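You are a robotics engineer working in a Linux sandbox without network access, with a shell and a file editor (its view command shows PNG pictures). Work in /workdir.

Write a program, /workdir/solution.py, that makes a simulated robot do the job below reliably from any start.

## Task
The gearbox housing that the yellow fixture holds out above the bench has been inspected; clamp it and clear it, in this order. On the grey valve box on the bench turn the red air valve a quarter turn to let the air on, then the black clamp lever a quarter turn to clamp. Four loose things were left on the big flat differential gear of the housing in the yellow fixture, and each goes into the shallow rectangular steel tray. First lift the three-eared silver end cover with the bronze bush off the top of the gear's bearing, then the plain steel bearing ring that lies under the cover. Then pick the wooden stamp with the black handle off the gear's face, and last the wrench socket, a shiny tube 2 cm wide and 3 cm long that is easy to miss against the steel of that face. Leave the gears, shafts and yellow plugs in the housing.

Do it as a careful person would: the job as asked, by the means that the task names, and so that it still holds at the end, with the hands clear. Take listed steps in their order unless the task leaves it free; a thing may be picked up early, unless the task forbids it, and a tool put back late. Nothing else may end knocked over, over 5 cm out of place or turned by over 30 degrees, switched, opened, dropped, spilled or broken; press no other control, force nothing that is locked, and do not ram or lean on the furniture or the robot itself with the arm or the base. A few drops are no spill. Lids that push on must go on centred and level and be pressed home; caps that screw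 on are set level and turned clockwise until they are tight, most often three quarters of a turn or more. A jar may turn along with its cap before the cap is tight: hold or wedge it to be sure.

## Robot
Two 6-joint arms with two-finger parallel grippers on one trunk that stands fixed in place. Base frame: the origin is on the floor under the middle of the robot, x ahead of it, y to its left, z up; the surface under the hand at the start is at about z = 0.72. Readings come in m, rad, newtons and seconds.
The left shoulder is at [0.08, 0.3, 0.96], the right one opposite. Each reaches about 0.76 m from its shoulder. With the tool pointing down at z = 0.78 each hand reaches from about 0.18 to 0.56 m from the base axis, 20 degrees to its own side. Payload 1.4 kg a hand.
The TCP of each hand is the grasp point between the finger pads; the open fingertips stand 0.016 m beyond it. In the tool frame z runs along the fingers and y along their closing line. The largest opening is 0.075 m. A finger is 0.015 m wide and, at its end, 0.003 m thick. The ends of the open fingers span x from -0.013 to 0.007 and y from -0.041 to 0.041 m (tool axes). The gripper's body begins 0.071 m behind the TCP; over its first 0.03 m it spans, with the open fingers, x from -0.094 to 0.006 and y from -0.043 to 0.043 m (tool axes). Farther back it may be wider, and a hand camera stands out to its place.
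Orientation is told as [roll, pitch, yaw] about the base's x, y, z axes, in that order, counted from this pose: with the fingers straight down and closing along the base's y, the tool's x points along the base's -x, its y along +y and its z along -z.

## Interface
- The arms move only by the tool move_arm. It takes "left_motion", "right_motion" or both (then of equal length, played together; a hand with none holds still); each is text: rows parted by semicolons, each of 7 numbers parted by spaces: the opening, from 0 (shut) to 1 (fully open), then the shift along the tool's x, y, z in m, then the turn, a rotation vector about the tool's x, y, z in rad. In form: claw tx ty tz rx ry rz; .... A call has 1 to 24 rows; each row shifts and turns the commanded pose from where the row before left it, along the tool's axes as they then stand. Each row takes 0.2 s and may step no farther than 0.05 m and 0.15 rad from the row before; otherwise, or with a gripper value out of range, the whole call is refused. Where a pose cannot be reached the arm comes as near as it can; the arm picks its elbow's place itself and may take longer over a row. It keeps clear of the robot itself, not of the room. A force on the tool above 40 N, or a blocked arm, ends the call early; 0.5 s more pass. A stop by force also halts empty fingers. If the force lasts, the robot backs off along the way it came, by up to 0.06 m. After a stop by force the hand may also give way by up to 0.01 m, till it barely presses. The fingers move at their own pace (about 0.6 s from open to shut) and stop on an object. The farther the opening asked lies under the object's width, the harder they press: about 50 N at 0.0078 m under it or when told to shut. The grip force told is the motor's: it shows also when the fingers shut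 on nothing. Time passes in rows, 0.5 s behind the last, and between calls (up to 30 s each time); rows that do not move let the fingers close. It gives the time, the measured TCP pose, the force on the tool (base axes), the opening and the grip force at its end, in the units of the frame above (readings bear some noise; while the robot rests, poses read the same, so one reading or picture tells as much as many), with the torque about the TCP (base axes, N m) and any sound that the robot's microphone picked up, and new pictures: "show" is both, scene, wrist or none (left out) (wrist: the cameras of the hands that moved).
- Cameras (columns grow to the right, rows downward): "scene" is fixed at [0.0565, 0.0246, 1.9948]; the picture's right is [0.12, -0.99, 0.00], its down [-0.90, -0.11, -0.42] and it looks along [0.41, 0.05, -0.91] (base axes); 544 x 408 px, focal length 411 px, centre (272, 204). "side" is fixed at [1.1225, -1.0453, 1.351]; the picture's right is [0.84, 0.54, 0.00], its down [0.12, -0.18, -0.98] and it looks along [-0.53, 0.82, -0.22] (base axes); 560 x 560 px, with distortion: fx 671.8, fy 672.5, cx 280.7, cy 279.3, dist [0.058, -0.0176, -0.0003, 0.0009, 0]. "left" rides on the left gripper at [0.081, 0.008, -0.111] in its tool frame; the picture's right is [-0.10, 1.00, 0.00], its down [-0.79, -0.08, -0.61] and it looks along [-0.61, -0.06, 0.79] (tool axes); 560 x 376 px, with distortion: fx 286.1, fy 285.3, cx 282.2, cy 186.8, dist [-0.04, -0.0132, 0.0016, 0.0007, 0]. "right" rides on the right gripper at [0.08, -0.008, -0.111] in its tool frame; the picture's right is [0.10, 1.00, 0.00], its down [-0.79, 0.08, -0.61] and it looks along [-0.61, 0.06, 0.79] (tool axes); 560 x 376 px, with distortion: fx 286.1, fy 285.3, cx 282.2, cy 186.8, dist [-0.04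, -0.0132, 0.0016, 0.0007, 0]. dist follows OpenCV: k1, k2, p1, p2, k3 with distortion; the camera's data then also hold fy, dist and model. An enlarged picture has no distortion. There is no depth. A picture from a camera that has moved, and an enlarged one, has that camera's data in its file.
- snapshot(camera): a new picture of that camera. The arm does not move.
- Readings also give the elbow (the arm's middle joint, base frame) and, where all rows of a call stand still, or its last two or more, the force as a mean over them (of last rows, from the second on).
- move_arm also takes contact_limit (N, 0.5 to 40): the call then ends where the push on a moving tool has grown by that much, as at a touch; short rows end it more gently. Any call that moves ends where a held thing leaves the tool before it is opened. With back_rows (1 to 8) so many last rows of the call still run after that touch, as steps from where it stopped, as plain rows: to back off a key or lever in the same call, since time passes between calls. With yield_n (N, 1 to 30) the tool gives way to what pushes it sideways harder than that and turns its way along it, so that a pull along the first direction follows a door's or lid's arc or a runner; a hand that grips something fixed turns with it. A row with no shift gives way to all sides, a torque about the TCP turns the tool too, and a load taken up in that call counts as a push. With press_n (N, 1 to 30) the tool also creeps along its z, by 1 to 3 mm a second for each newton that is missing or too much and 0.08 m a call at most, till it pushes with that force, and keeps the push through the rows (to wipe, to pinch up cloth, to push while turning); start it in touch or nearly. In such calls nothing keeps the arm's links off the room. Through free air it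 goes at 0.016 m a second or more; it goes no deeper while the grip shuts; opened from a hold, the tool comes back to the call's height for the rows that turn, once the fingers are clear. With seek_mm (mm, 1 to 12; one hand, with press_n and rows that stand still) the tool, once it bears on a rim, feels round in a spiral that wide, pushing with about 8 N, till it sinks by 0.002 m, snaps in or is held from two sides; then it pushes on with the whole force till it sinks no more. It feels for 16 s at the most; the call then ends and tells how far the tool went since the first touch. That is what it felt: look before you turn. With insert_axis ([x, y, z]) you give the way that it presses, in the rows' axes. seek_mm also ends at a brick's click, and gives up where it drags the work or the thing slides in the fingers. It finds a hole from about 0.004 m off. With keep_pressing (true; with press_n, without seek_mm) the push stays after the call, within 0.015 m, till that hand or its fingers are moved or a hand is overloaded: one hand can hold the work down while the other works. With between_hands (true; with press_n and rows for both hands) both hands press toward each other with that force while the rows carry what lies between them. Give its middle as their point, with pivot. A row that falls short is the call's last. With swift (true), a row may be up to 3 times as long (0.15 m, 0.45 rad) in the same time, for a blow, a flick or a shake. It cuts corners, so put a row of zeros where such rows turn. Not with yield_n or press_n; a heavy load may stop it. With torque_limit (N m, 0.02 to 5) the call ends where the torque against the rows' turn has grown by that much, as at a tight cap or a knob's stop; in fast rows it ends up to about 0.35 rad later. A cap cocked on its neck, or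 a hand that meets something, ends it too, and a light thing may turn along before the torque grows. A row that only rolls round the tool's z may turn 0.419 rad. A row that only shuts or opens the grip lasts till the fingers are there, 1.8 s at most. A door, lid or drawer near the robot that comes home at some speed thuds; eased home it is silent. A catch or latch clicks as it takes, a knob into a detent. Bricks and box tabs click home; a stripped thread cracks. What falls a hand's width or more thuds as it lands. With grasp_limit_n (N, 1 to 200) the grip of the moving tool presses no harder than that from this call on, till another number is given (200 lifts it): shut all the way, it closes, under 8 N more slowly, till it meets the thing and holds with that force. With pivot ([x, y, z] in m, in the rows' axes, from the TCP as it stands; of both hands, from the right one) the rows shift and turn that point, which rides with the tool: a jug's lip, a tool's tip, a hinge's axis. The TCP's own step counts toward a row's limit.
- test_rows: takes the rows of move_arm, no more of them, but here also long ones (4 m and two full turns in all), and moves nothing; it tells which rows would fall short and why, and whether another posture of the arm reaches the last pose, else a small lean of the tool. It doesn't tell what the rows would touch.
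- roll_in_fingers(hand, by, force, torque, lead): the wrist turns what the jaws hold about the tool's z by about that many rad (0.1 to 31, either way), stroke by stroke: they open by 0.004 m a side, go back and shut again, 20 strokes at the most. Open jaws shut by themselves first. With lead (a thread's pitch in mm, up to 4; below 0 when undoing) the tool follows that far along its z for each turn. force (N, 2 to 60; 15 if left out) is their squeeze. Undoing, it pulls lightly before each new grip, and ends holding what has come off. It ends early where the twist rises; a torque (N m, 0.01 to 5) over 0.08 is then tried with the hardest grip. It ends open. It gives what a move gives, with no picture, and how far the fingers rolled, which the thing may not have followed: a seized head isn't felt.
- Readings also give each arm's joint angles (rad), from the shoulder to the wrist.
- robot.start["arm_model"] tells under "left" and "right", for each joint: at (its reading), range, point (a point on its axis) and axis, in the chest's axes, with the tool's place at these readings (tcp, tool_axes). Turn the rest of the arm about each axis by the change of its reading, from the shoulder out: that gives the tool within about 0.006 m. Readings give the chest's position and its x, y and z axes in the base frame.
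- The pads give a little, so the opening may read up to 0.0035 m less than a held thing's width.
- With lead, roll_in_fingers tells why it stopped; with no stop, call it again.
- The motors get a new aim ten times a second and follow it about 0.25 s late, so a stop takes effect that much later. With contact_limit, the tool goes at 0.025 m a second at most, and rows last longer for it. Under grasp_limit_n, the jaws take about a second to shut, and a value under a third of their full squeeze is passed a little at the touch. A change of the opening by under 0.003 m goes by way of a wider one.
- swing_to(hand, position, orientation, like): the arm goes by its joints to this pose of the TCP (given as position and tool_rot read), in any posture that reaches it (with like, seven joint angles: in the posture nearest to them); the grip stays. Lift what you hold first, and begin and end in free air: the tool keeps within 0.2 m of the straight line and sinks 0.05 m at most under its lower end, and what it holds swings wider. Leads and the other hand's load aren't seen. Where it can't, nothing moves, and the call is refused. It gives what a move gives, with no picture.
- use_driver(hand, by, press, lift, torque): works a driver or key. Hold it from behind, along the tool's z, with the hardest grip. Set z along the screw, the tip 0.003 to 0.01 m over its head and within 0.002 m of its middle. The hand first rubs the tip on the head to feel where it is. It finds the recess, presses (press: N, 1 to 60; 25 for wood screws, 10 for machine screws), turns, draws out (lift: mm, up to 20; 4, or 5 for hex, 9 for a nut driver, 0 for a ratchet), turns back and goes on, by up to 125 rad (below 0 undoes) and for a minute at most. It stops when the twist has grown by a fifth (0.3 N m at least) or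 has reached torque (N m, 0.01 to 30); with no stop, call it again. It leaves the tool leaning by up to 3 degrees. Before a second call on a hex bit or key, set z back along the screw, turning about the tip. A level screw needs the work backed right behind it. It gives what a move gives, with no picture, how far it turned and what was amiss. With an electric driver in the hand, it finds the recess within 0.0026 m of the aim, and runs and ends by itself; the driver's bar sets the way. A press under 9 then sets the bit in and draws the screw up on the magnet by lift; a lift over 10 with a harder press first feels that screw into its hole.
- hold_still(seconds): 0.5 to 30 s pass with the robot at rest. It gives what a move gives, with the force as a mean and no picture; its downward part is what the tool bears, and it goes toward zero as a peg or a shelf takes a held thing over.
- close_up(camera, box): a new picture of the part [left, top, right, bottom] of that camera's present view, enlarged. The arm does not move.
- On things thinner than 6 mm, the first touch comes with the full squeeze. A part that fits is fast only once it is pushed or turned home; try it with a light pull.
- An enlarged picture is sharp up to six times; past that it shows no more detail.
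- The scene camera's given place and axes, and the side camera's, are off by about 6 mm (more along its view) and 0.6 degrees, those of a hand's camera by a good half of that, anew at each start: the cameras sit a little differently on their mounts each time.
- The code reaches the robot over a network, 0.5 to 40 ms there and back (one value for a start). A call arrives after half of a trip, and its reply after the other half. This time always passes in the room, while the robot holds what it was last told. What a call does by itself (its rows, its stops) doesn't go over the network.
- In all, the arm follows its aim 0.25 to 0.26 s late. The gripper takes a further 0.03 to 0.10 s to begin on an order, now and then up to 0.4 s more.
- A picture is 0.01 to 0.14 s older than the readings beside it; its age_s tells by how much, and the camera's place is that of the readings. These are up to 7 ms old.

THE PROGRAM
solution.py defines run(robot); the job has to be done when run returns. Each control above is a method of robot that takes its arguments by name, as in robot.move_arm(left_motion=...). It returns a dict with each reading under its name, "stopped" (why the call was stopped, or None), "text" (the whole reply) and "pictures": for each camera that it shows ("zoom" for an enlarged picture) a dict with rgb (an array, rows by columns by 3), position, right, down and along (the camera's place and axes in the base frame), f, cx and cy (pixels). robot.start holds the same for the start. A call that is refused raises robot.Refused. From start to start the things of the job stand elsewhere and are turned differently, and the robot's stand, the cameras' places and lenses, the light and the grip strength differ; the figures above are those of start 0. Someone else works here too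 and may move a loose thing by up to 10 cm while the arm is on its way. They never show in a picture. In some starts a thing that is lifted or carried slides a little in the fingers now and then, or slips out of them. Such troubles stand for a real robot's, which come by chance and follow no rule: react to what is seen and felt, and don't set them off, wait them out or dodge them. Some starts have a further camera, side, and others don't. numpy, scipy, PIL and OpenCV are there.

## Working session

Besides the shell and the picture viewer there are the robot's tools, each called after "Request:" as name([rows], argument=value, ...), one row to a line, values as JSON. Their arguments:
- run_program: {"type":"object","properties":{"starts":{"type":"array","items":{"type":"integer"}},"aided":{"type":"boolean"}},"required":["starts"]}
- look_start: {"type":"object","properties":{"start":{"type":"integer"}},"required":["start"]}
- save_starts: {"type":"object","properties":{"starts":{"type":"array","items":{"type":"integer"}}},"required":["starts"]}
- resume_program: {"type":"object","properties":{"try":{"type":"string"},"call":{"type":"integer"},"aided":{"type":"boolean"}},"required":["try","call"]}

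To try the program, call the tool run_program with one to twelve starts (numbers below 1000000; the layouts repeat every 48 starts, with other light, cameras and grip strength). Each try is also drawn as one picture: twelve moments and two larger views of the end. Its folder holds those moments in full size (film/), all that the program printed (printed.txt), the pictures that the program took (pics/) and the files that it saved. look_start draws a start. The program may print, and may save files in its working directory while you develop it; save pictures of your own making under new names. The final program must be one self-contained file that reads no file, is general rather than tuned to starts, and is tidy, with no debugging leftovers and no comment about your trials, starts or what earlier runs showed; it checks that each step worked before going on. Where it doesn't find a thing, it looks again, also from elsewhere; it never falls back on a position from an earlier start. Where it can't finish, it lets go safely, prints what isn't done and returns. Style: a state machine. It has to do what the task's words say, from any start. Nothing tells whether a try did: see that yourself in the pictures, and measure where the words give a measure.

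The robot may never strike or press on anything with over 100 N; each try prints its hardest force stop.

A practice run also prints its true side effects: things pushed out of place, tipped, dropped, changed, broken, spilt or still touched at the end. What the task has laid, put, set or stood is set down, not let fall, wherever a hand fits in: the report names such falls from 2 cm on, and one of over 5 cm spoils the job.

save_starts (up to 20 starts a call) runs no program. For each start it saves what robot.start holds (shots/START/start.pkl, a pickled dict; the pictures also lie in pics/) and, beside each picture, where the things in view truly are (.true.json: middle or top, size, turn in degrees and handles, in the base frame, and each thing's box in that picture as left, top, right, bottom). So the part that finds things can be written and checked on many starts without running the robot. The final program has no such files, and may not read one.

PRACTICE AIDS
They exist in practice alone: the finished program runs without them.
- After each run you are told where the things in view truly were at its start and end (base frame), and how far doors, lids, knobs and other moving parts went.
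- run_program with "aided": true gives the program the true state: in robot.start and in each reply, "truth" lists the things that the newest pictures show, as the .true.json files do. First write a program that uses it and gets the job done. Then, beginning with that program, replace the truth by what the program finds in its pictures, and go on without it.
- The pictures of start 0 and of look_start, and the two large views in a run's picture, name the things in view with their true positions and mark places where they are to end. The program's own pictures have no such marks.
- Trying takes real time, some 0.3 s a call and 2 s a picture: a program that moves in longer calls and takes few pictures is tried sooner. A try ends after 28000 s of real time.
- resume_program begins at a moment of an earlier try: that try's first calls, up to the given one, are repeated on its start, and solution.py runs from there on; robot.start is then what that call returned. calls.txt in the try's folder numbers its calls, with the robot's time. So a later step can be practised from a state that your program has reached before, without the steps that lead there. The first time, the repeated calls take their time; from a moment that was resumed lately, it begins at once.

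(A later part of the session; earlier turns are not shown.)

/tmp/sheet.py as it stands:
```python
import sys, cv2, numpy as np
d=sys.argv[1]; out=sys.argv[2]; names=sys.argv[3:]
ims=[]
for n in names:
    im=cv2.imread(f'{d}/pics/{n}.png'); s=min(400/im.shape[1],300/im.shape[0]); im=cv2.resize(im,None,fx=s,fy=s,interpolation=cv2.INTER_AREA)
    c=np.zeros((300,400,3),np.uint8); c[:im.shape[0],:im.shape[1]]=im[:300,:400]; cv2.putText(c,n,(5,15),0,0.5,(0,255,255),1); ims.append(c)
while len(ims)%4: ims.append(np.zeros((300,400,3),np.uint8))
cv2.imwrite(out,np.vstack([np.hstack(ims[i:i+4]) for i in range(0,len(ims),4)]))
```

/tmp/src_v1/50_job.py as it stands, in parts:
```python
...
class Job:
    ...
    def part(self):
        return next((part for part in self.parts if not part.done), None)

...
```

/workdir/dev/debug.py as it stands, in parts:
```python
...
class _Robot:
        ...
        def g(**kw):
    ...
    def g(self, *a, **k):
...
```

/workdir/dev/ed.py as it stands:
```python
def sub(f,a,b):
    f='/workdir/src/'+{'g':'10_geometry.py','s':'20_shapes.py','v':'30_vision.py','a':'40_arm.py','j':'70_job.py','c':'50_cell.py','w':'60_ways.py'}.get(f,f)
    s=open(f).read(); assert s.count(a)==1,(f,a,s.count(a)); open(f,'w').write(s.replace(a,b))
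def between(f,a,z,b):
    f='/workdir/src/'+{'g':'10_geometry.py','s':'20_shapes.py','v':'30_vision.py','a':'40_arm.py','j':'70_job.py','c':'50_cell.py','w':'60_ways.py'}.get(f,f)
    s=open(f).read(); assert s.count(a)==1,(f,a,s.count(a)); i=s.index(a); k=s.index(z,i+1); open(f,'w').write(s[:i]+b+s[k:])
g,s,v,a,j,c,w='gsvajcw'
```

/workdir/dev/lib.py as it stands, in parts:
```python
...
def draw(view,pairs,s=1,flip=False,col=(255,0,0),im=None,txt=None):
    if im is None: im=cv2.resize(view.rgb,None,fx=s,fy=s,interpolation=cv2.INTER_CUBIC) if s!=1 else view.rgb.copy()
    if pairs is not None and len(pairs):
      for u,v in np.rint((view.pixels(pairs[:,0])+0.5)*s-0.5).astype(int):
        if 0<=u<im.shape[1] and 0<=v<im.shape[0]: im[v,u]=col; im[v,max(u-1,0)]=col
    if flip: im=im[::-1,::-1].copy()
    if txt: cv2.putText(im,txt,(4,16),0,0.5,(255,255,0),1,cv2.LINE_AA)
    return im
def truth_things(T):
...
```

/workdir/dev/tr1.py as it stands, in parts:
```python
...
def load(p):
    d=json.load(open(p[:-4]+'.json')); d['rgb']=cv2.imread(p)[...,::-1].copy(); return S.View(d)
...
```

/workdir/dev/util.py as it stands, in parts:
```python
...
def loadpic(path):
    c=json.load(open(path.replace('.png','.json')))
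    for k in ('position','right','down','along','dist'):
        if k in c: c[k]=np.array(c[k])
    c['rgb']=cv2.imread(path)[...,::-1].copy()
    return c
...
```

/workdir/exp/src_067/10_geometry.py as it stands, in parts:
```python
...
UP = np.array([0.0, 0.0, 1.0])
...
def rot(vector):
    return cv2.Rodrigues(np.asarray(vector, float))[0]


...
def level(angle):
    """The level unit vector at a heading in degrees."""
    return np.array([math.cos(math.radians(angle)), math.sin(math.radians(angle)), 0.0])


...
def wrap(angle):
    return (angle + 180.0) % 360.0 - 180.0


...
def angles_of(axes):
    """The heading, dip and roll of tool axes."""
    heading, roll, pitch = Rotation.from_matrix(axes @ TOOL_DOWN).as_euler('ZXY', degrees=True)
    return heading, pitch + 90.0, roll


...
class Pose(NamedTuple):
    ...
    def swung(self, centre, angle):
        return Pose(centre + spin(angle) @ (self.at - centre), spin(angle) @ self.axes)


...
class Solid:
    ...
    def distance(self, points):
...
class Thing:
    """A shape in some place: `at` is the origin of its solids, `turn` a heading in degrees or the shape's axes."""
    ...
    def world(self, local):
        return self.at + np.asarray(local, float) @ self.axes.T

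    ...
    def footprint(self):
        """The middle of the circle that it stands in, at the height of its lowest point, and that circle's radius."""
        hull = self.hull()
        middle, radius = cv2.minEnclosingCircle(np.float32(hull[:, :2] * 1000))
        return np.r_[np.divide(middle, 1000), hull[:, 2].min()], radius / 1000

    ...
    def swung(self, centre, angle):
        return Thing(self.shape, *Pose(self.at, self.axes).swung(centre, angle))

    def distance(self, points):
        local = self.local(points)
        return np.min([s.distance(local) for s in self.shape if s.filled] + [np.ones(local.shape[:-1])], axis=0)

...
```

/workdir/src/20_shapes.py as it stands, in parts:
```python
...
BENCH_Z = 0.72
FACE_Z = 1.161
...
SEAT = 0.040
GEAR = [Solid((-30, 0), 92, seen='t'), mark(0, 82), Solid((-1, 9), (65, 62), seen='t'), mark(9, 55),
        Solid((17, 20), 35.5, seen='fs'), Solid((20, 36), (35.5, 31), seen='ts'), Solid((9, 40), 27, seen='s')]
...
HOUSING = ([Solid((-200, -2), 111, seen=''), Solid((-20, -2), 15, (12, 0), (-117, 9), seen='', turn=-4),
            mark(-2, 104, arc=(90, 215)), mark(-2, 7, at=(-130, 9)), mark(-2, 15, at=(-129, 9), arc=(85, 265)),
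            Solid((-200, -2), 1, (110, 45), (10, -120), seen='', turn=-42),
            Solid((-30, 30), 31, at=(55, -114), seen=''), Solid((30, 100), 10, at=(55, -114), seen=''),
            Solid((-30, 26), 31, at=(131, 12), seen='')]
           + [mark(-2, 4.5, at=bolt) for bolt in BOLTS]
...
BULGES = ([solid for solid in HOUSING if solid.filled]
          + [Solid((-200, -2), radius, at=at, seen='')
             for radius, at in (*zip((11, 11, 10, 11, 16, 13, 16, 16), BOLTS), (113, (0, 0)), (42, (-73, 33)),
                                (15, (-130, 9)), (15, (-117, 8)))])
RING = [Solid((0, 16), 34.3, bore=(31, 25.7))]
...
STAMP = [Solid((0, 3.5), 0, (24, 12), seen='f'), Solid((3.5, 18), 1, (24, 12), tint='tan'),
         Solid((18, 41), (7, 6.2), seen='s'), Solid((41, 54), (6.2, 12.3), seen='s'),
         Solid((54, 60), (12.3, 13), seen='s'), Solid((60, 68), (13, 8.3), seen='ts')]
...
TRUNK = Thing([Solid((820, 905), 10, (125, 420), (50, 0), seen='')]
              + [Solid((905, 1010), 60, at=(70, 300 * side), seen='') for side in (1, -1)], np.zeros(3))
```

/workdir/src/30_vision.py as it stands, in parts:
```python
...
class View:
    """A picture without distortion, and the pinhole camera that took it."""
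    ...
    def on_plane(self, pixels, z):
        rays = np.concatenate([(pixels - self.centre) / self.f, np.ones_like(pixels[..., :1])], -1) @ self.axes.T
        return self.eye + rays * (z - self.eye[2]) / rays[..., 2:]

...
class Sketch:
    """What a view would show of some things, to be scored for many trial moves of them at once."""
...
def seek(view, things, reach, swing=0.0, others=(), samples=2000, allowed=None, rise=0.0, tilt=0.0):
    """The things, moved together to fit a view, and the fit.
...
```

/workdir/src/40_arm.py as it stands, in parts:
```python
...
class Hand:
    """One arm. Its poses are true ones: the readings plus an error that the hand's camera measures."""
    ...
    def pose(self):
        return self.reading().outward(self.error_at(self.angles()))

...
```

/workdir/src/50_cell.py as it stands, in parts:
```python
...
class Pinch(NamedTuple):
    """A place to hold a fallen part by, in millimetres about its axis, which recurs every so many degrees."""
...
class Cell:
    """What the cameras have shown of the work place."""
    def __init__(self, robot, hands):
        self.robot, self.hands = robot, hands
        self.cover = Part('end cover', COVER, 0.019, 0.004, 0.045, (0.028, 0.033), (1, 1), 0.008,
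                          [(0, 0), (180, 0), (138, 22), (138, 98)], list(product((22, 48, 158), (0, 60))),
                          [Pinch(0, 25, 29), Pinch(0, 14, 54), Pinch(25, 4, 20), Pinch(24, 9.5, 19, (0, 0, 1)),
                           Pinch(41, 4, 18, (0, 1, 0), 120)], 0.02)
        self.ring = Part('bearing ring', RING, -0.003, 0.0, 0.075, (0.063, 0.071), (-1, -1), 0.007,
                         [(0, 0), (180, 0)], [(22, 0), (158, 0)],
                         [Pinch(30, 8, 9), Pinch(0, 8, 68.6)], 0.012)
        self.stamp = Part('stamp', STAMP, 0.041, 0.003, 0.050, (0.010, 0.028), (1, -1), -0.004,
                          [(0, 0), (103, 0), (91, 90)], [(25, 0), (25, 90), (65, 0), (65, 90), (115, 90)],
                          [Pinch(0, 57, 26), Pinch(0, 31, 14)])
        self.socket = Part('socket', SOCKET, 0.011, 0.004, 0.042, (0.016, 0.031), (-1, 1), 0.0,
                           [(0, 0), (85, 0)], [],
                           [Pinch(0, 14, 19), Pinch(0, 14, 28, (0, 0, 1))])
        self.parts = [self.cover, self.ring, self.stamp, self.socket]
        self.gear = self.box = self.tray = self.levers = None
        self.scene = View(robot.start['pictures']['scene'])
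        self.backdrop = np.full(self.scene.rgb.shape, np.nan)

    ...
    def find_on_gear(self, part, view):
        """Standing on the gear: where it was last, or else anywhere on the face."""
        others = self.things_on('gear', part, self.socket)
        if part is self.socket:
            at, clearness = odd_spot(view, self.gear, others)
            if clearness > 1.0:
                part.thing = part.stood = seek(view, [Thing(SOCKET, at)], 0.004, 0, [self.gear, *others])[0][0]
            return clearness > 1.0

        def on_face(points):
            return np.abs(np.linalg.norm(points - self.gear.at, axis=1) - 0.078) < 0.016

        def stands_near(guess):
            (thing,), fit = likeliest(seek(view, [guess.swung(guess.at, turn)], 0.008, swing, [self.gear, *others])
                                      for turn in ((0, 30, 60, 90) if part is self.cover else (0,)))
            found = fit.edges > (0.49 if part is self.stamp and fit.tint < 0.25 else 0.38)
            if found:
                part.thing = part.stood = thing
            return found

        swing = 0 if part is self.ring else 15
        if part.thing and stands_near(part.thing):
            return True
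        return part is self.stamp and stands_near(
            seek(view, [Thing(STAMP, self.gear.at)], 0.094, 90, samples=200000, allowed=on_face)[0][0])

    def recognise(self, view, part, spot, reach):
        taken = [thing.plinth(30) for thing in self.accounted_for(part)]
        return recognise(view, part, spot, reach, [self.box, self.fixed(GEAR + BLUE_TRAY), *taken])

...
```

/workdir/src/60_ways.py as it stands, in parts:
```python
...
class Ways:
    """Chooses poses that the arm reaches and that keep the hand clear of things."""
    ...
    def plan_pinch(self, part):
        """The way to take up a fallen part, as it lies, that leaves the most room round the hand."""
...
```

```bash
cd /workdir && L=$(find runs/082_start8055 -name log.txt); awk '/STATE view_gear bearing ring/{f=1} f' $L | cut -c1-200 | sed 's/  */ /g' | head -150 | awk 'NR<=62'; echo ...; awk '/STATE lift stamp/{f=1} f' $L | cut -c1-170 | sed 's/  */ /g' | grep -v "seek other2\| move " | head -40
```

```text
[171.7] STATE view_gear bearing ring real 145
[178.2] move [ 336. 273.2 1270. ] dip 26 miss [-3.2 -0.3 2.8] lag [-1.6 -1.6 -0.4] w 75.0 elbow 1.196
[178.2] seek bearing outer ring [30] at [ 564.5 250.3 1201. ] yaw 0 moved [-0.2 0.9 0. ] e 0.82 t 0.00
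[178.2] seek inspection stamp [31] at [ 511.6 174.9 1161. ] yaw -40 moved [-53.2 -74.4 0. ] e 0.29 t 0.11
[178.2] seek inspection stamp [32] at [ 511.3 173.1 1161. ] yaw -39 moved [-0.3 -1.8 0. ] e 0.21 t 0.09
[178.2] odd_spot [ 492.8 224.4 1161. ] 2.10
[178.2] seek socket [33] at [ 492.6 215.8 1161. ] yaw 0 moved [-0.2 -8.5 0. ] e 0.61 t 0.00
[178.2] register gear 34 e 0.38 off [-10.1 -3.5 -3.7] [0.7 1.2 3.9] change [ 0.6 -5.8 1.1] [ 0.6 -0.1 -0.8] q [-0.6 -0.1 -0.2 1.5 -1.3 -4.1] [-5.8 -6.2 -0.3]
[183.1] move [ 462.3 260.8 1272.6] dip 20 miss [5.7 1.9 3.6] lag [4. 0.5 3. ] w 75.0 elbow 1.117
[183.1] register gear 35 e 0.37 off [-11.3 -0.5 -3.9] [0.5 1.4 4.1] change [-1.9 1.9 -0.2] [-0.3 0.2 0.1] q [-0.7 -0.1 -0.3 1.8 -1.2 -4.3] [-7. -5.8 0.2]
[183.1] STATE choose_grip bearing ring real 155
[183.1] plan_grip bearing ring slide 0 [ 563.6 250.4 1210.4] heading -6 dip 24 merit 29.0 room 7.4 gap 10.4 q [0.09, 0.3, 0.95, 0.72, 1.57, 0.07]
[183.1] STATE approach bearing ring real 175
[200.2] move [ 484. 258.5 1273.4] dip 24 miss [-1.9 -0.2 -4.3] lag [ 1.1 0.3 -0.5] w 75.0 elbow 0.775
[201.7] move [ 508.9 256. 1232.4] dip 24 miss [-0.7 -0.9 -5.2] lag [ 0.4 -0.5 -5.7] w 75.0 elbow 1.033
[201.7] register gear 36 e 0.30 off [-15.4 2.5 -3.2] [0.3 1.8 4. ] change [-4.1 2.4 0.3] [-0.2 0.4 -0.1] q [-0.9 -0.3 -0.3 2.3 -1.1 -4.3] [-9.1 -5.2 1.3]
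[201.7] seek bearing outer ring [37] at [ 563.5 251.8 1201. ] yaw 0 moved [-1.1 1.5 0. ] e 0.46 t 0.00
[206.2] move [ 529.8 253.9 1224. ] dip 24 miss [ 2.3 -2.1 -11. ] lag [ 2.9 -2.7 -16.8] w 75.0 elbow 1.035
[206.2] TRUTH inspection stamp [ 515. 207. 1199.] -59.0 tilt 12 [1.161, 1.237]
[206.2] register gear 38 e 0.31 off [-15.7 4.5 -3.4] [0.1 1.3 4.3] change [-0.7 1.6 -0.2] [-0.1 -0.6 0.3] q [-1. -0.2 0. 1.5 -1.1 -4.7] [-12.1 -4.6 0.2]
[206.2] seek bearing outer ring [39] at [ 564.4 251.6 1201. ] yaw 0 moved [-0.1 1.3 0. ] e 0.64 t 0.00
[206.2] plan_grip bearing ring slide 0 [ 563.6 250.4 1210.4] heading -6 dip 24 merit 29.0 room 7.4 gap 10.4 q [0.1, 0.33, 0.91, 0.73, 1.57, 0.07]
[206.2] STATE close_in bearing ring real 188
[210.6] move [ 548.8 251.9 1220. ] dip 23 miss [ -2. -2.9 -13.4] lag [ 1. -5.7 -30.3] w 74.9 elbow 0.972
[214.3] aim [ 548.8 251.9 1220. ] from [ -2. -2.9 -13.4] to [ 7.1 -0.7 -11. ] dip 22.2 F [2.2 0.6 7.8]
[215.8] move [ 566.7 250.1 1215. ] dip 23 miss [ 0. -1.5 -14.1] lag [ -5.2 -3.8 -43.7] w 74.9 elbow 0.876
[219.5] aim [ 563.6 250.4 1210.4] from [ -3. -1.2 -18.7] to [ 4.3 -3.7 -16.8] dip 22.1 F [1.6 1.4 5.4]
[219.5] TROUBLE the fingers did not get the bearing ring
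[219.5] STATE recover bearing ring real 199
[224.2] move [ 479.7 261.8 1272.2] dip 22 miss [-3.4 -0.1 3.5] lag [-3.4 -0. 3.5] w 74.8 elbow 0.89
[224.2] STATE view_gear bearing ring real 202
[226.0] move [ 336. 273.2 1270. ] dip 30 miss [ 1.9 -0.1 -3. ] lag [-1.4 -0.2 0.5] w 74.8 elbow 1.052
[226.0] TRUTH inspection stamp [ 521. 214. 1196.] -59.0 tilt 32 [1.16, 1.232]
[226.0] seek bearing outer ring [40] at [ 564.5 250.3 1201. ] yaw 0 moved [-0. -0. 0.] e 0.81 t 0.00
[226.0] seek inspection stamp [41] at [ 501. 210.5 1161. ] yaw -58 moved [-63.8 -38.9 0. ] e 0.33 t 0.80
[226.0] seek inspection stamp [42] at [ 501. 210.4 1161. ] yaw -58 moved [ 0. -0.1 0. ] e 0.33 t 0.80
[226.0] odd_spot [ 505.8 218.4 1161. ] 1.79
[226.0] seek socket [43] at [ 500.2 214.8 1161. ] yaw 0 moved [-5.6 -3.6 0. ] e 0.31 t 0.00
[226.0] register gear 44 e 0.35 off [-16.7 -2.6 -1.9] [1.2 1. 3.9] change [ 0.2 -3.7 1.8] [ 1. -0.2 -0.3] q [-1.2 -0.1 0. 1.1 -2.3 -4.5] [-13.2 -5.8 1.3]
[230.8] move [ 442.3 262.8 1272.6] dip 20 miss [ 4.4 -1.9 1.2] lag [ 3.4 -2.6 1.6] w 74.8 elbow 1.129
[230.8] register gear 45 e 0.31 off [-16.2 -0.5 -3.2] [0.7 1.1 4. ] change [-0.2 -0.2 -1. ] [-0.4 0.1 -0.1] q [-1.4 -0.1 0.1 1.1 -2. -4.4] [-13.5 -7.8 0.9]
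[230.8] STATE choose_grip bearing ring real 209
[230.8] plan_grip bearing ring slide 0 [ 563.3 250.9 1210. ] heading -27 dip 22 merit 27.7 room 7.5 gap 11.0 q [-0.03, 0.37, 0.87, 0.75, 1.12, -0.13]
[230.8] STATE approach bearing ring real 223
[246.1] move [ 491.9 287. 1273. ] dip 22 miss [-1.5 2.9 -4.6] lag [ 2. 0.4 -3.2] w 74.8 elbow 0.534
[247.6] move [ 514.2 275.8 1232. ] dip 22 miss [-2.3 -2.5 4.4] lag [-0.3 -2. 1.3] w 74.8 elbow 0.944
[247.6] register gear 46 e 0.39 off [-17. 4.2 -3.3] [0.9 0.3 3.5] change [-0.4 3.5 -2.1] [ 0. -0.1 0.1] q [-1.6 0.1 0.2 0.7 -2.2 -4.6] [-16.1 -6.1 -0. ]
[247.6] seek bearing outer ring [47] at [ 564. 247.3 1201. ] yaw 0 moved [-0.5 -2.9 0. ] e 0.57 t 0.00
[251.2] move [ 533.5 267.4 1223.6] dip 22 miss [ 3.4 -1.4 -2. ] lag [ 3. -3.5 -0.7] w 74.8 elbow 0.897
[251.2] TRUTH inspection stamp [521. 116. 744.] -162.0 tilt 105 [0.711, 0.777]
[251.2] register gear 48 e 0.40 off [-17.3 4.1 -3. ] [0.5 0.3 3.4] change [-0.6 -0.6 0.5] [-0.3 -0.1 -0.1] q [-1.6 0.1 0.2 0.6 -1.9 -4.5] [-16.7 -7.5 -0.2]
[251.2] seek bearing outer ring [49] at [ 563.5 248.5 1201. ] yaw 0 moved [-1. -1.8 0. ] e 0.58 t 0.00
[251.2] plan_grip bearing ring slide 0 [ 563.3 251. 1210. ] heading -29 dip 22 merit 27.7 room 7.6 gap 10.1 q [-0.03, 0.41, 0.79, 0.8, 1.08, -0.16]
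[251.2] STATE close_in bearing ring real 234
[255.6] move [ 550.1 258.2 1219.7] dip 21 miss [ 0.9 0.1 -3.7] lag [ 3.8 -3.2 -4.3] w 74.8 elbow 0.859
[256.5] aim [ 550.1 258.2 1219.7] from [ 0.9 0.1 -3.7] to [ 0.5 0.1 -0.6] dip 20.8 F [ 1.2 -0.4 0.7]
[257.8] move [ 565.9 249.5 1214.7] dip 21 miss [ 1. -0.4 2.2] lag [ 3.3 -2.5 -1.4] w 74.8 elbow 0.801
[258.7] aim [ 563.3 251. 1210. ] from [-1.6 1. -2.5] to [-1.8 0.2 -0.3] dip 21.6 F [-4.8 -0.1 -4. ]
[260.1] jaws 0.8266666666666667 0.0667 F [-4.1 0.3 0. ]
[261.2] jaws 0.0 0.0667 F [-6.4 -0.1 -0.3]
[261.2] STATE lift bearing ring real 239
[262.5] move [ 559.5 253.8 1232.4] dip 21 miss [1.3 1.7 6.7] lag [ 2.4 -0.4 4.8] w 68.0 elbow 0.565
...
```

```bash
cd /workdir && L=$(find runs/082_start8055 -name log.txt); grep -n "seek inspection stamp" $L | head -3 | cut -c1-150; cat dev/mkabove.py; cat dev/st7.py; cat dev/lib.py | head -20; cd dev; python - <<'E'
import cv2,glob,numpy as np
d='/workdir/runs/082_start8055'
a=cv2.imread(glob.glob(d+'/**/d032.jpg',recursive=True)[0]); b=cv2.imread(glob.glob(d+'/**/d034.jpg',recursive=True)[0])
b=cv2.resize(b,None,fx=a.shape[0]/b.shape[0],fy=a.shape[0]/b.shape[0]); cv2.imwrite('/tmp/s1.png',cv2.resize(np.hstack([a,b]),None,fx=.8,fy=.8,interpolation=cv2.INTER_AREA))
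E
```

```text
107:[100.5]   seek inspection stamp [18] at [ 511.9  175.  1161. ] yaw -42 moved [-52.9 -74.4   0. ] e 0.26 t 0.12
108:[100.5]   seek inspection stamp [19] at [ 508.8  174.7 1161. ] yaw -41 moved [-3.1 -0.3  0. ] e 0.25 t 0.12
163:[178.2]   seek inspection stamp [31] at [ 511.6  174.9 1161. ] yaw -40 moved [-53.2 -74.4   0. ] e 0.29 t 0.11
# collects the close-ups of the gear from earlier runs, with the truth
from lib import *
import os,re
num=lambda s:[float(x) for x in re.findall(r'-?\d+\.?\d*',s)]
out=[]; seen=set()
for d in sorted(glob.glob('../runs/0*_start*'))[::-1]:
    st=int(d.split('start')[1])
    if st in seen or not os.path.exists(d+'/log.txt') or int(d.split('/')[2][:3])<30: continue
    S,T=load(st%48); th=truth_things(T); got=[]
    for f in sorted(glob.glob(d+'/pics/*_zoom.json')):
        p=json.load(open(f)); p['rgb']=cv2.imread(f[:-4]+'png')[...,::-1]; v=View(p)
        c=v.on_plane(v.size/2,FACE_Z); r=np.linalg.norm(c-v.eye)*v.size[1]/2/v.f
        if np.linalg.norm(c-th['gear'].at)<0.035 and 0.12<r<0.14: got.append(f)
        if len(got)==2: break
    if got: seen.add(st)
    for f in got:
        p=json.load(open(f)); p['rgb']=cv2.imread(f[:-4]+'png')[...,::-1]; v=View(p)
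        (g,),fit=seek(v,[Thing(GEAR,th['gear'].at)],0.025,samples=4000)
        off=g.at-th['gear'].at
        out.append(dict(f=f,st=st,gear=g.at,yaw=th['gear'].yaw,stamp=th['stamp'].at+off,syaw=th['stamp'].yaw,socket=th['socket'].at+off,k=got.index(f)))
        print(f,'%.2f'%fit.edges,(off*1000).round(),flush=True)
pickle.dump(out,open('above.pkl','wb'))
import re,glob,sys,numpy as np
for f in sorted(glob.glob('runs/06[6-9]_start*/log.txt')+glob.glob('runs/07*_start*/log.txt')):
    if len(sys.argv)>1 and f.split('/')[1][:3] not in sys.argv[1:]: continue
    T=open(f).read()
    if 'STATE lay_down socket' not in T: continue
    g=re.findall(r'plan_grip socket.*dip (\d+)',T)[-1]
    A=T[T.rindex('STATE lay_down socket'):]; B,C=A.split('STATE check_laid')[:2]
    dip=re.findall(r'move.*dip (\d+)',B)[-1]
    t0=re.findall(r'TRUTH socket.*tilt (\d+)',B); t1=re.findall(r'TRUTH socket.*tilt (\d+)',C)
    L=B.split('\n'); k=[i for i,l in enumerate(L) if 'jaws' in l][-1]
    def p(x):
        v=[[float(a) for a in m.split()] for m in re.findall(r'\[([^\]]*)\]',x)]
        return v[1][2]-v[2][2],v[3][2],float(re.search(r' w (\S+)',x)[1]),np.hypot(*v[2][:2])
    a,b=p(L[k-2]),p(L[k-1]); z=float(re.search(r'plan_place \[\s*\S+\s+\S+\s+([\d.]+)',B)[1])
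    print(t1[-1:] ,'rel',int(dip)-int(g),f.split('/')[1],'grip',g,'dip',dip,'tilt',t0,'z %+.1f %+.1f lag %+.1f %+.1f w %.1f %.1f'%(a[0]-z,b[0]-z,a[1],b[1],a[2],b[2]))
import glob as _g
for _f in sorted(_g.glob('/workdir/src/*.py')): exec(compile(open(_f).read(),_f,'exec'))
from util import load,loadpic,sheet
import glob,time,pickle,json
np.set_printoptions(suppress=True,linewidth=200,precision=4)
def draw(view,pairs,s=1,flip=False,col=(255,0,0),im=None,txt=None):
    if im is None: im=cv2.resize(view.rgb,None,fx=s,fy=s,interpolation=cv2.INTER_CUBIC) if s!=1 else view.rgb.copy()
    if pairs is not None and len(pairs):
      for u,v in np.rint((view.pixels(pairs[:,0])+0.5)*s-0.5).astype(int):
        if 0<=u<im.shape[1] and 0<=v<im.shape[0]: im[v,u]=col; im[v,max(u-1,0)]=col
    if flip: im=im[::-1,::-1].copy()
    if txt: cv2.putText(im,txt,(4,16),0,0.5,(255,255,0),1,cv2.LINE_AA)
    return im
def truth_things(T):
    g=np.array(T['bearing outer ring']['centre']); yaw=T['bearing outer ring']['yaw']+90
    gear=Thing(GEAR+HOUSING,[g[0],g[1],FACE_Z],yaw)
    foot=lambda n:[*T[n]['centre'][:2],T[n]['foot_top_z'][0]]
    return dict(gear=gear,ring=Thing(RING,foot('bearing outer ring')),cover=Thing(COVER,foot('bearing end cover'),yaw+60),
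      stamp=Thing(STAMP,foot('inspection stamp'),T['inspection stamp']['yaw']),socket=Thing(SOCKET,foot('socket')),
      tray=Thing(TRAY,foot('steel drip tray'),T['steel drip tray']['yaw']),box=Thing(VALVE_BOX,T['red air valve']['pivot'],yaw),
```

View /tmp/s1.png

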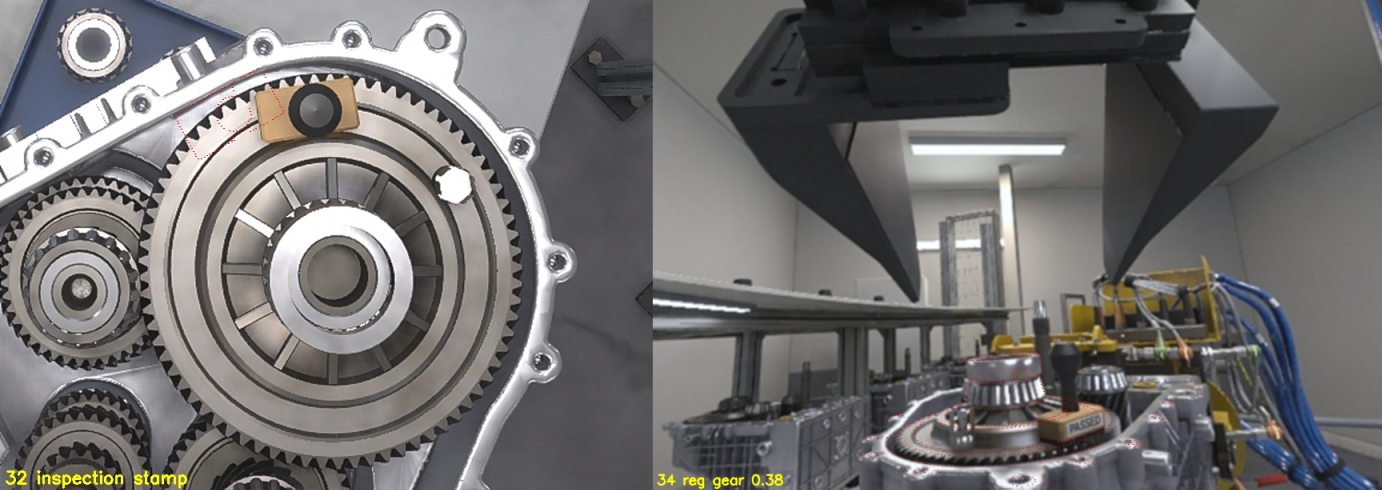

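```bash
cd /workdir/dev && cat > mkabove2.py <<'E'
from lib import *
import os
old=pickle.load(open('above.pkl','rb')); seen={o['st'] for o in old}; out=list(old)
for d in sorted(glob.glob('../runs/0*_start*'))[::-1]:
    st=int(d.split('start')[1])
    if st in seen or int(d.split('/')[2][:3])<66: continue
    S,T=load(st%48); th=truth_things(T); got=[]
    for f in sorted(glob.glob(d+'/pics/*_zoom.json')):
        p=json.load(open(f)); p['rgb']=cv2.imread(f[:-4]+'png')[...,::-1]; v=View(p)
        c=v.on_plane(v.size/2,FACE_Z); r=np.linalg.norm(c-v.eye)*v.size[1]/2/v.f
        if np.linalg.norm(c-th['gear'].at)<0.035 and 0.12<r<0.14: got.append((f,v))
        if len(got)==2: break
    if got: seen.add(st)
    for k,(f,v) in enumerate(got):
        (g,),fit=seek(v,[Thing(GEAR,th['gear'].at)],0.025,samples=4000)
        off=g.at-th['gear'].at
        out.append(dict(f=f,st=st,gear=g.at,yaw=th['gear'].yaw,stamp=th['stamp'].at+off,syaw=th['stamp'].yaw,socket=th['socket'].at+off,k=k))
pickle.dump(out,open('above2.pkl','wb')); print(len(old),len(out))
E
time python mkabove2.py; cat > u1.py <<'E'
from lib import *
D=[o for o in pickle.load(open('above2.pkl','rb')) if o['k']==0]
R=[]
for o in D:
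    v=View(loadpic(o['f'])); gear=Thing(GEAR+HOUSING,o['gear'],o['yaw'])
    (t,),f=seek(v,[Thing(STAMP,o['stamp'],o['syaw'])],0.004,5,[gear],600)
    d=v.eye-t.at; ang=np.degrees(np.arctan2(np.hypot(*d[:2]),d[2]))
    R.append((round(f.edges,2),round(f.tint,2),round(ang),o['st']))
R.sort(); print(len(R)); print([tuple(map(float,r)) for r in R[:16]]); print([tuple(map(float,r)) for r in sorted(R,key=lambda r:r[2])[:12]]); print([tuple(map(float,r)) for r in sorted(R,key=lambda r:r[1])[:12]])
E
time python u1.py
```

```text
95 301
real	1m16.463s
user	1m14.581s
sys	0m1.279s
Traceback (most recent call last):
  File "/workdir/dev/u1.py", line 5, in <module>
    v=View(loadpic(o['f'])); gear=Thing(GEAR+HOUSING,o['gear'],o['yaw'])
           ~~~~~~~^^^^^^^^
  File "/workdir/dev/util.py", line 9, in loadpic
    c=json.load(open(path.replace('.png','.json')))
                ~~~~^^^^^^^^^^^^^^^^^^^^^^^^^^^^^^
FileNotFoundError: [Errno 2] No such file or directory: '../runs/046_start31/pics/083_zoom.json'

real	0m0.586s
user	0m0.693s
sys	0m0.056s
```

```bash
cd /workdir/dev && df -h /workdir | tail -1 && python - <<'E'
import pickle,os
D=[o for o in pickle.load(open('above2.pkl','rb')) if os.path.exists(o['f'])]
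for o in D: o['f']=o['f'].replace('.json','.png')
pickle.dump(D,open('above2.pkl','wb')); print(len(D))
E
time python u1.py
```

```text
/dev/vda        252G  8.6G   73G  11% /
206
103
[(0.41999998688697815, 0.6899999976158142, 30.0, 2008.0), (0.4399999976158142, 0.7599999904632568, 32.0, 2041.0), (0.44999998807907104, 0.5799999833106995, 12.0, 2024.0), (0.44999998807907104, 0.7099999785423279, 35.0, 2001.0), (0.46000000834465027, 0.6000000238418579, 39.0, 7024.0), (0.46000000834465027, 0.7200000286102295, 25.0, 2030.0), (0.4699999988079071, 0.5699999928474426, 12.0, 7039.0), (0.4699999988079071, 0.7099999785423279, 20.0, 8028.0), (0.4699999988079071, 0.75, 31.0, 8051.0), (0.4699999988079071, 0.7699999809265137, 26.0, 8032.0), (0.47999998927116394, 0.2800000011920929, 4.0, 8017.0), (0.47999998927116394, 0.5600000023841858, 14.0, 2035.0), (0.47999998927116394, 0.75, 26.0, 2019.0), (0.49000000953674316, 0.5099999904632568, 15.0, 8033.0), (0.49000000953674316, 0.6399999856948853, 14.0, 8056.0), (0.49000000953674316, 0.7200000286102295, 21.0, 8037.0)]
[(0.5699999928474426, 0.3100000023841858, 1.0, 2003.0), (0.5299999713897705, 0.33000001311302185, 2.0, 2020.0), (0.6299999952316284, 0.25999999046325684, 3.0, 8052.0), (0.6299999952316284, 0.3100000023841858, 3.0, 7033.0), (0.47999998927116394, 0.2800000011920929, 4.0, 8017.0), (0.550000011920929, 0.30000001192092896, 4.0, 8035.0), (0.5799999833106995, 0.2800000011920929, 4.0, 8030.0), (0.6100000143051147, 0.2800000011920929, 5.0, 8055.0), (0.5299999713897705, 0.2800000011920929, 6.0, 8058.0), (0.5699999928474426, 0.3400000035762787, 6.0, 8062.0), (0.5299999713897705, 0.3400000035762787, 7.0, 8057.0), (0.5799999833106995, 0.28999999165534973, 7.0, 7027.0)]
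[(0.6299999952316284, 0.25999999046325684, 3.0, 8052.0), (0.47999998927116394, 0.2800000011920929, 4.0, 8017.0), (0.5299999713897705, 0.2800000011920929, 6.0, 8058.0), (0.5799999833106995, 0.2800000011920929, 4.0, 8030.0), (0.6100000143051147, 0.2800000011920929, 5.0, 8055.0), (0.5799999833106995, 0.28999999165534973, 7.0, 7027.0), (0.550000011920929, 0.30000001192092896, 4.0, 8035.0), (0.5699999928474426, 0.3100000023841858, 1.0, 2003.0), (0.6299999952316284, 0.3100000023841858, 3.0, 7033.0), (0.5299999713897705, 0.33000001311302185, 2.0, 2020.0), (0.5299999713897705, 0.3400000035762787, 7.0, 8057.0), (0.5699999928474426, 0.3400000035762787, 6.0, 8062.0)]
real	0m19.401s
user	0m19.232s
sys	0m0.352s
```

```bash
cd /workdir/dev && python - <<'E'
from ed import *
sub(c,'''        swing = 0 if part is self.ring else 15
        if part.thing and stands_near(part.thing):
            return True
        return part is self.stamp and stands_near(
            seek(view, [Thing(STAMP, self.gear.at)], 0.094, 90, samples=200000, allowed=on_face)[0][0])
''','''        swing = 0 if part is self.ring else 15
        if part.thing and stands_near(part.thing):
            return True
        if part is not self.stamp:
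            return False
        sectors = [seek(view, [Thing(STAMP, self.gear.at + level(angle) * 0.078)], 0.024, 90, (), 15000, on_face)
                   for angle in range(0, 360, 30)]
        return stands_near(max(sectors, key=lambda find: find[1].edges + find[1].tint / 3)[0][0])
''')
E
cat > u2.py <<'E'
from lib import *
import sys
D=[o for o in pickle.load(open('above2.pkl','rb')) if o['k']==0][int(sys.argv[1])::2]
class R: pass
bad=0;t0=time.time()
for o in D:
    p=loadpic(o['f']); r=R(); r.start={'pictures':{'scene':p}}; cell=Cell(r,[]); v=cell.scene
    cell.gear=Thing(GEAR+HOUSING,o['gear'],o['yaw']); cell.ring.thing=Thing(RING,o['gear']+UP*SEAT)
    ok=cell.find_on_gear(cell.stamp,v); t=cell.stamp.thing
    err=np.linalg.norm(t.at-o['stamp'])*1000 if ok else -1; dy=abs(wrap(2*(t.yaw-o['syaw']))/2) if ok else -1
    if not ok or err>4 or dy>5: bad+=1; print(o['st'],ok,'%.1f %.0f'%(err,dy))
print(len(D),'bad',bad,'%.1f s each'%((time.time()-t0)/len(D)))
E
export OMP_NUM_THREADS=1 OPENBLAS_NUM_THREADS=1; (python u2.py 0 > /tmp/u2a.txt 2>&1 &) ; cat > u3.py <<'E'
from lib import *
D=[o for o in pickle.load(open('above2.pkl','rb')) if o['k']==0]
H=[]
xs=(-0.15,-0.2,-0.25,-0.3,-0.35); ys=(0.12,0.06,0,-0.06,-0.12,-0.2,-0.3)
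for o in D:
    eye=np.array(json.load(open(o['f'][:-3]+'json'))['position']); g=Thing(BULGES,o['gear'],o['yaw'])
    P=g.world([(x,y,BENCH_Z-FACE_Z) for x in xs for y in ys])
    rays=P[:,None]+(eye-P)[:,None]/(eye-P)[:,None,2:]*np.linspace(0.25,0.44,5)[:,None]
    H.append(g.distance(rays).min(1)<0.015)
print(np.mean(H,0).reshape(len(xs),-1).round(2))
E
python u3.py; cat > u4.py <<'E'
from lib import *
class R: pass
o=[o for o in pickle.load(open('above2.pkl','rb')) if o['st']==8043][0]
for run,n,spot in (('081_start8043','111',None),('081_start8055','130',None)):
    p=loadpic(f'../runs/{run}/pics/{n}_zoom.png'); r=R(); r.start={'pictures':{'scene':p}}; cell=Cell(r,[]); v=cell.scene
    spot=v.on_plane(v.size/2,BENCH_Z+0.01)-UP*0.01
    t,e=recognise(v,cell.cover,spot,0.03,[TRUNK]); print(run,spot,t.footprint()[0],np.degrees(np.arccos(t.axes[2,2])),e)
    cv2.imwrite(f'/tmp/r{n}.png',draw(v,Sketch(v,[t]).pairs)[...,::-1])
cv2.imwrite('/tmp/s1.png',np.hstack([cv2.imread(f'/tmp/r{n}.png') for n in ('111','130')]))
E
python u4.py
```

```text
[[0.17 0.17 0.19 0.1  0.01 0.01 0.  ]
 [0.08 0.1  0.04 0.01 0.01 0.   0.  ]
 [0.03 0.01 0.01 0.01 0.   0.   0.  ]
 [0.   0.   0.   0.   0.   0.   0.  ]
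 [0.   0.   0.   0.   0.   0.   0.  ]]
081_start8043 [0.4579 0.1835 0.72  ] [0.475  0.1846 0.7203] 139.24093894045672 0.2833233380317688
081_start8055 [ 0.3491 -0.1225  0.72  ] [ 0.3551 -0.1176  0.7153] 138.0441419976866 0.47671530008316043
```

View /tmp/s1.png

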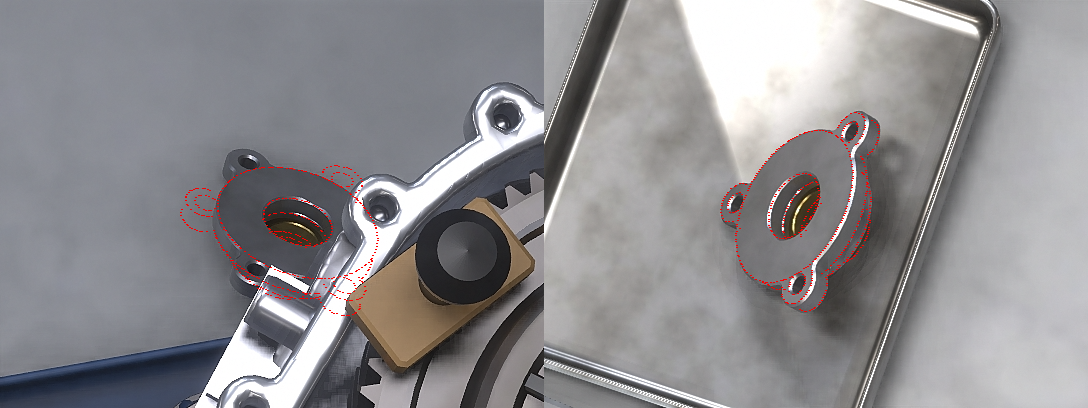

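```bash
cd /workdir/dev && export OMP_NUM_THREADS=1 OPENBLAS_NUM_THREADS=1; python - <<'E'
from ed import *
sub(c,'''                          [(0, 0), (180, 0), (138, 22), (138, 98)], list(product((22, 48, 158), (0, 60))),
''','''                          [(0, 0), (180, 0), *product([138], np.linspace(22, 98, 9))],
                          list(product((22, 48, 158), (0, 60))),
''')
E
time python u4.py; cat /tmp/u2a.txt; cat > u5.py <<'E'
from lib import *
import sys
class R: pass
def setup(st):
    S,T=load(st%48); th=truth_things(T); r=R(); r.start=S
    hands=[Hand(r,'left'),Hand(r,'right')]; cell=Cell(r,hands)
    cell.gear,cell.tray,cell.box=th['gear'],th['tray'],th['box']; cell.levers=[]
    for n in ('cover','ring','stamp','socket'): getattr(cell,n).thing=th[n]
    hand=min(hands,key=lambda h:np.linalg.norm(h.chain.shoulder-cell.gear.at))
    return cell,Ways(cell,hand),hand
if __name__=='__main__':
  for st in (8039,8055,8031):
    cell,ways,hand=setup(st); cell.cover.place='tray'; cell.ring.place='astray'
    if len(sys.argv)>1: cell.ring.pinches.append(Pinch(30,8,16,(0,0,1)))
    slant = Thing(RING, cell.gear.at + [0.023, 0, 0.033], rot([0, math.radians(41), 0])); out=[]
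    for a in range(0,360,30):
        cell.ring.thing=slant.swung(cell.gear.at,a)
        try: g=ways.plan_pinch(cell.ring); out.append('%d: o%.0f %s m%.1f'%(a,g.opening*1000,np.round(angles_of(g.pose.axes)).astype(int).tolist(),g.merit*1000))
        except Trouble: out.append('%d: -'%a)
    print(st,cell.gear.at,' | '.join(out))
E
time python u5.py
```

```text
081_start8043 [0.4579 0.1835 0.72  ] [0.4709 0.1933 0.7198] 139.2909959888186 0.39278369188308715
081_start8055 [ 0.3491 -0.1225  0.72  ] [ 0.3551 -0.1176  0.7153] 138.0441419976866 0.47671530008316043
52 bad 0 2.1 s each
8039 [0.627 0.249 1.161] 0: - | 30: - | 60: o75 [7, 20, -35] m-6.1 | 90: o75 [-53, 0, -28] m-7.2 | 120: o75 [-49, 5, -10] m-2.0 | 150: o75 [-30, 15, 0] m0.0 | 180: o75 [24, 5, -19] m-3.4 | 210: o75 [30, 10, 0] m-0.6 | 240: o75 [36, 5, 19] m-2.9 | 270: - | 300: - | 330: -
8055 [0.577 0.249 1.161] 0: - | 30: - | 60: o75 [23, 25, -28] m-3.4 | 90: o75 [-53, 0, -28] m-7.2 | 120: o75 [-49, 5, -10] m-2.0 | 150: o75 [-30, 20, 0] m0.2 | 180: o75 [24, 5, -19] m-3.4 | 210: o75 [30, 15, 0] m-0.4 | 240: o75 [36, 5, 19] m-2.9 | 270: - | 300: - | 330: -
8031 [0.677 0.299 1.161] 0: - | 30: - | 60: - | 90: - | 120: o75 [-23, 10, -28] m-2.8 | 150: o75 [-30, 10, 0] m-0.3 | 180: o75 [24, 5, -19] m-3.2 | 210: o75 [30, 10, 0] m-0.3 | 240: o75 [23, 10, 28] m-2.8 | 270: - | 300: - | 330: -
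real	0m26.632s
user	0m26.430s
sys	0m0.160s

real	1m29.590s
user	1m29.468s
sys	0m0.144s
```

```bash
cd /workdir/dev && export OMP_NUM_THREADS=1 OPENBLAS_NUM_THREADS=1; (python u2.py 1 > /tmp/u2b.txt 2>&1 &); cat hook.py; echo ----; cat hook2.py | head -40; cd ..; for s in 8039 8043; do echo $s; awk '$1>=86 && $1<=150 && $4!="move_arm"{printf "%s:%s ",$1,substr($4,1,2)}' runs/081_start$s/calls.txt; echo; done; python /tmp/sheet.py runs/081_start8039 /tmp/s1.png 178_left 182_left 186_left 190_left
```

```text
# ================================================================ drop test
_rng = np.random.default_rng(int(_time.time() * 1000) % 100000)
_dropped = set()
_survey = Job.survey
def _sv(self):
    _survey(self); self.turned = 2
    return self.leave_levers
_sv.__name__ = 'survey'; Job.survey = _sv
_lift = Job.lift
def _lf(self):
    part = self.grip.part
    if self.hand.site != 'gear' or part.name in _dropped or _rng.random() < 0.25: return _lift(self)
    _dropped.add(part.name)
    hand, start = self.hand, self.hand.pose()
    hand.laden, part.place = True, 'astray'
    for _ in range(3):
        if hand.pose().at[2] < start.at[2] + 0.012:
            hand.creep(start.moved(0.007, 0.022), lead=0.045)
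    way = [start.moved(0.06, 0.05), start.moved(0.11, 0.07), self.ways.before_gear(COLUMN[-1])] + self.ways.downward()[1:]
    poses = hand.steps(way, 0.02); k = int(_rng.uniform(0.0, 1.0) * len(poses))
    hand.travel(*poses[:k + 1])
    _log('DROP', part.name, hand.pose().at * 1000); print('DROP', part.name, np.round(hand.pose().at * 1000))
    hand.open_to(part.opening); hand.claw = 0
    raise Trouble('dropped')
_lf.__name__ = 'lift'; Job.lift = _lf
----


# ================================================================ drop test over the gear
_rng = np.random.default_rng(int(_time.time() * 1000) % 100000)
_dropped = set()
_which = 'bearing ring'
_survey = Job.survey
def _sv(self):
    _survey(self); self.turned = 2
    return self.leave_levers
_sv.__name__ = 'survey'; Job.survey = _sv
_lift = Job.lift
def _lf(self):
    part = self.grip.part
    if self.hand.site != 'gear' or _dropped or part.name != _which: return _lift(self)
    _dropped.add(part.name)
    hand, start = self.hand, self.hand.pose()
    hand.laden, part.place = True, 'astray'
    for _ in range(3):
        if hand.pose().at[2] < start.at[2] + 0.012:
            hand.creep(start.moved(0.007, 0.022), lead=0.045)
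    k = _rng.uniform(0.25, 0.7)
    hand.travel(start.moved(0.007 + 0.053 * k, 0.022 + 0.028 * k))
    _log('DROP', part.name, hand.pose().at * 1000); print('DROP', part.name, round(7 + 53 * k))
    hand.open_to(part.opening); hand.claw = 0
    raise Trouble('dropped')
_lf.__name__ = 'lift'; Job.lift = _lf
_resume = Job.resume
def _rs(self):
    if _dropped and [p for p in self.cell.parts if p.name == _which][0].place == 'tray':
        print('RECOVERED'); return self.withdraw
    return _resume(self)
_rs.__name__ = 'resume'; Job.resume = _rs
8039
87:ho 88:sn 99:sn 100:cl 103:ho 104:sn 113:ho 114:sn 116:sn 117:cl 118:ho 119:sn 121:ho 122:sn 125:ho 126:sn 128:ho 129:sn 138:sw 141:sn 142:cl 144:sn 145:cl 147:sn 148:cl 149:cl 
8043
87:sw 90:sn 91:cl 92:cl 94:sn 95:cl 96:cl 98:sn 99:cl 100:cl 102:sn 103:cl 104:ho 105:sn 106:sn 107:cl 108:cl 110:sn 111:cl 112:cl 114:sn 115:cl 116:cl 117:cl 
```

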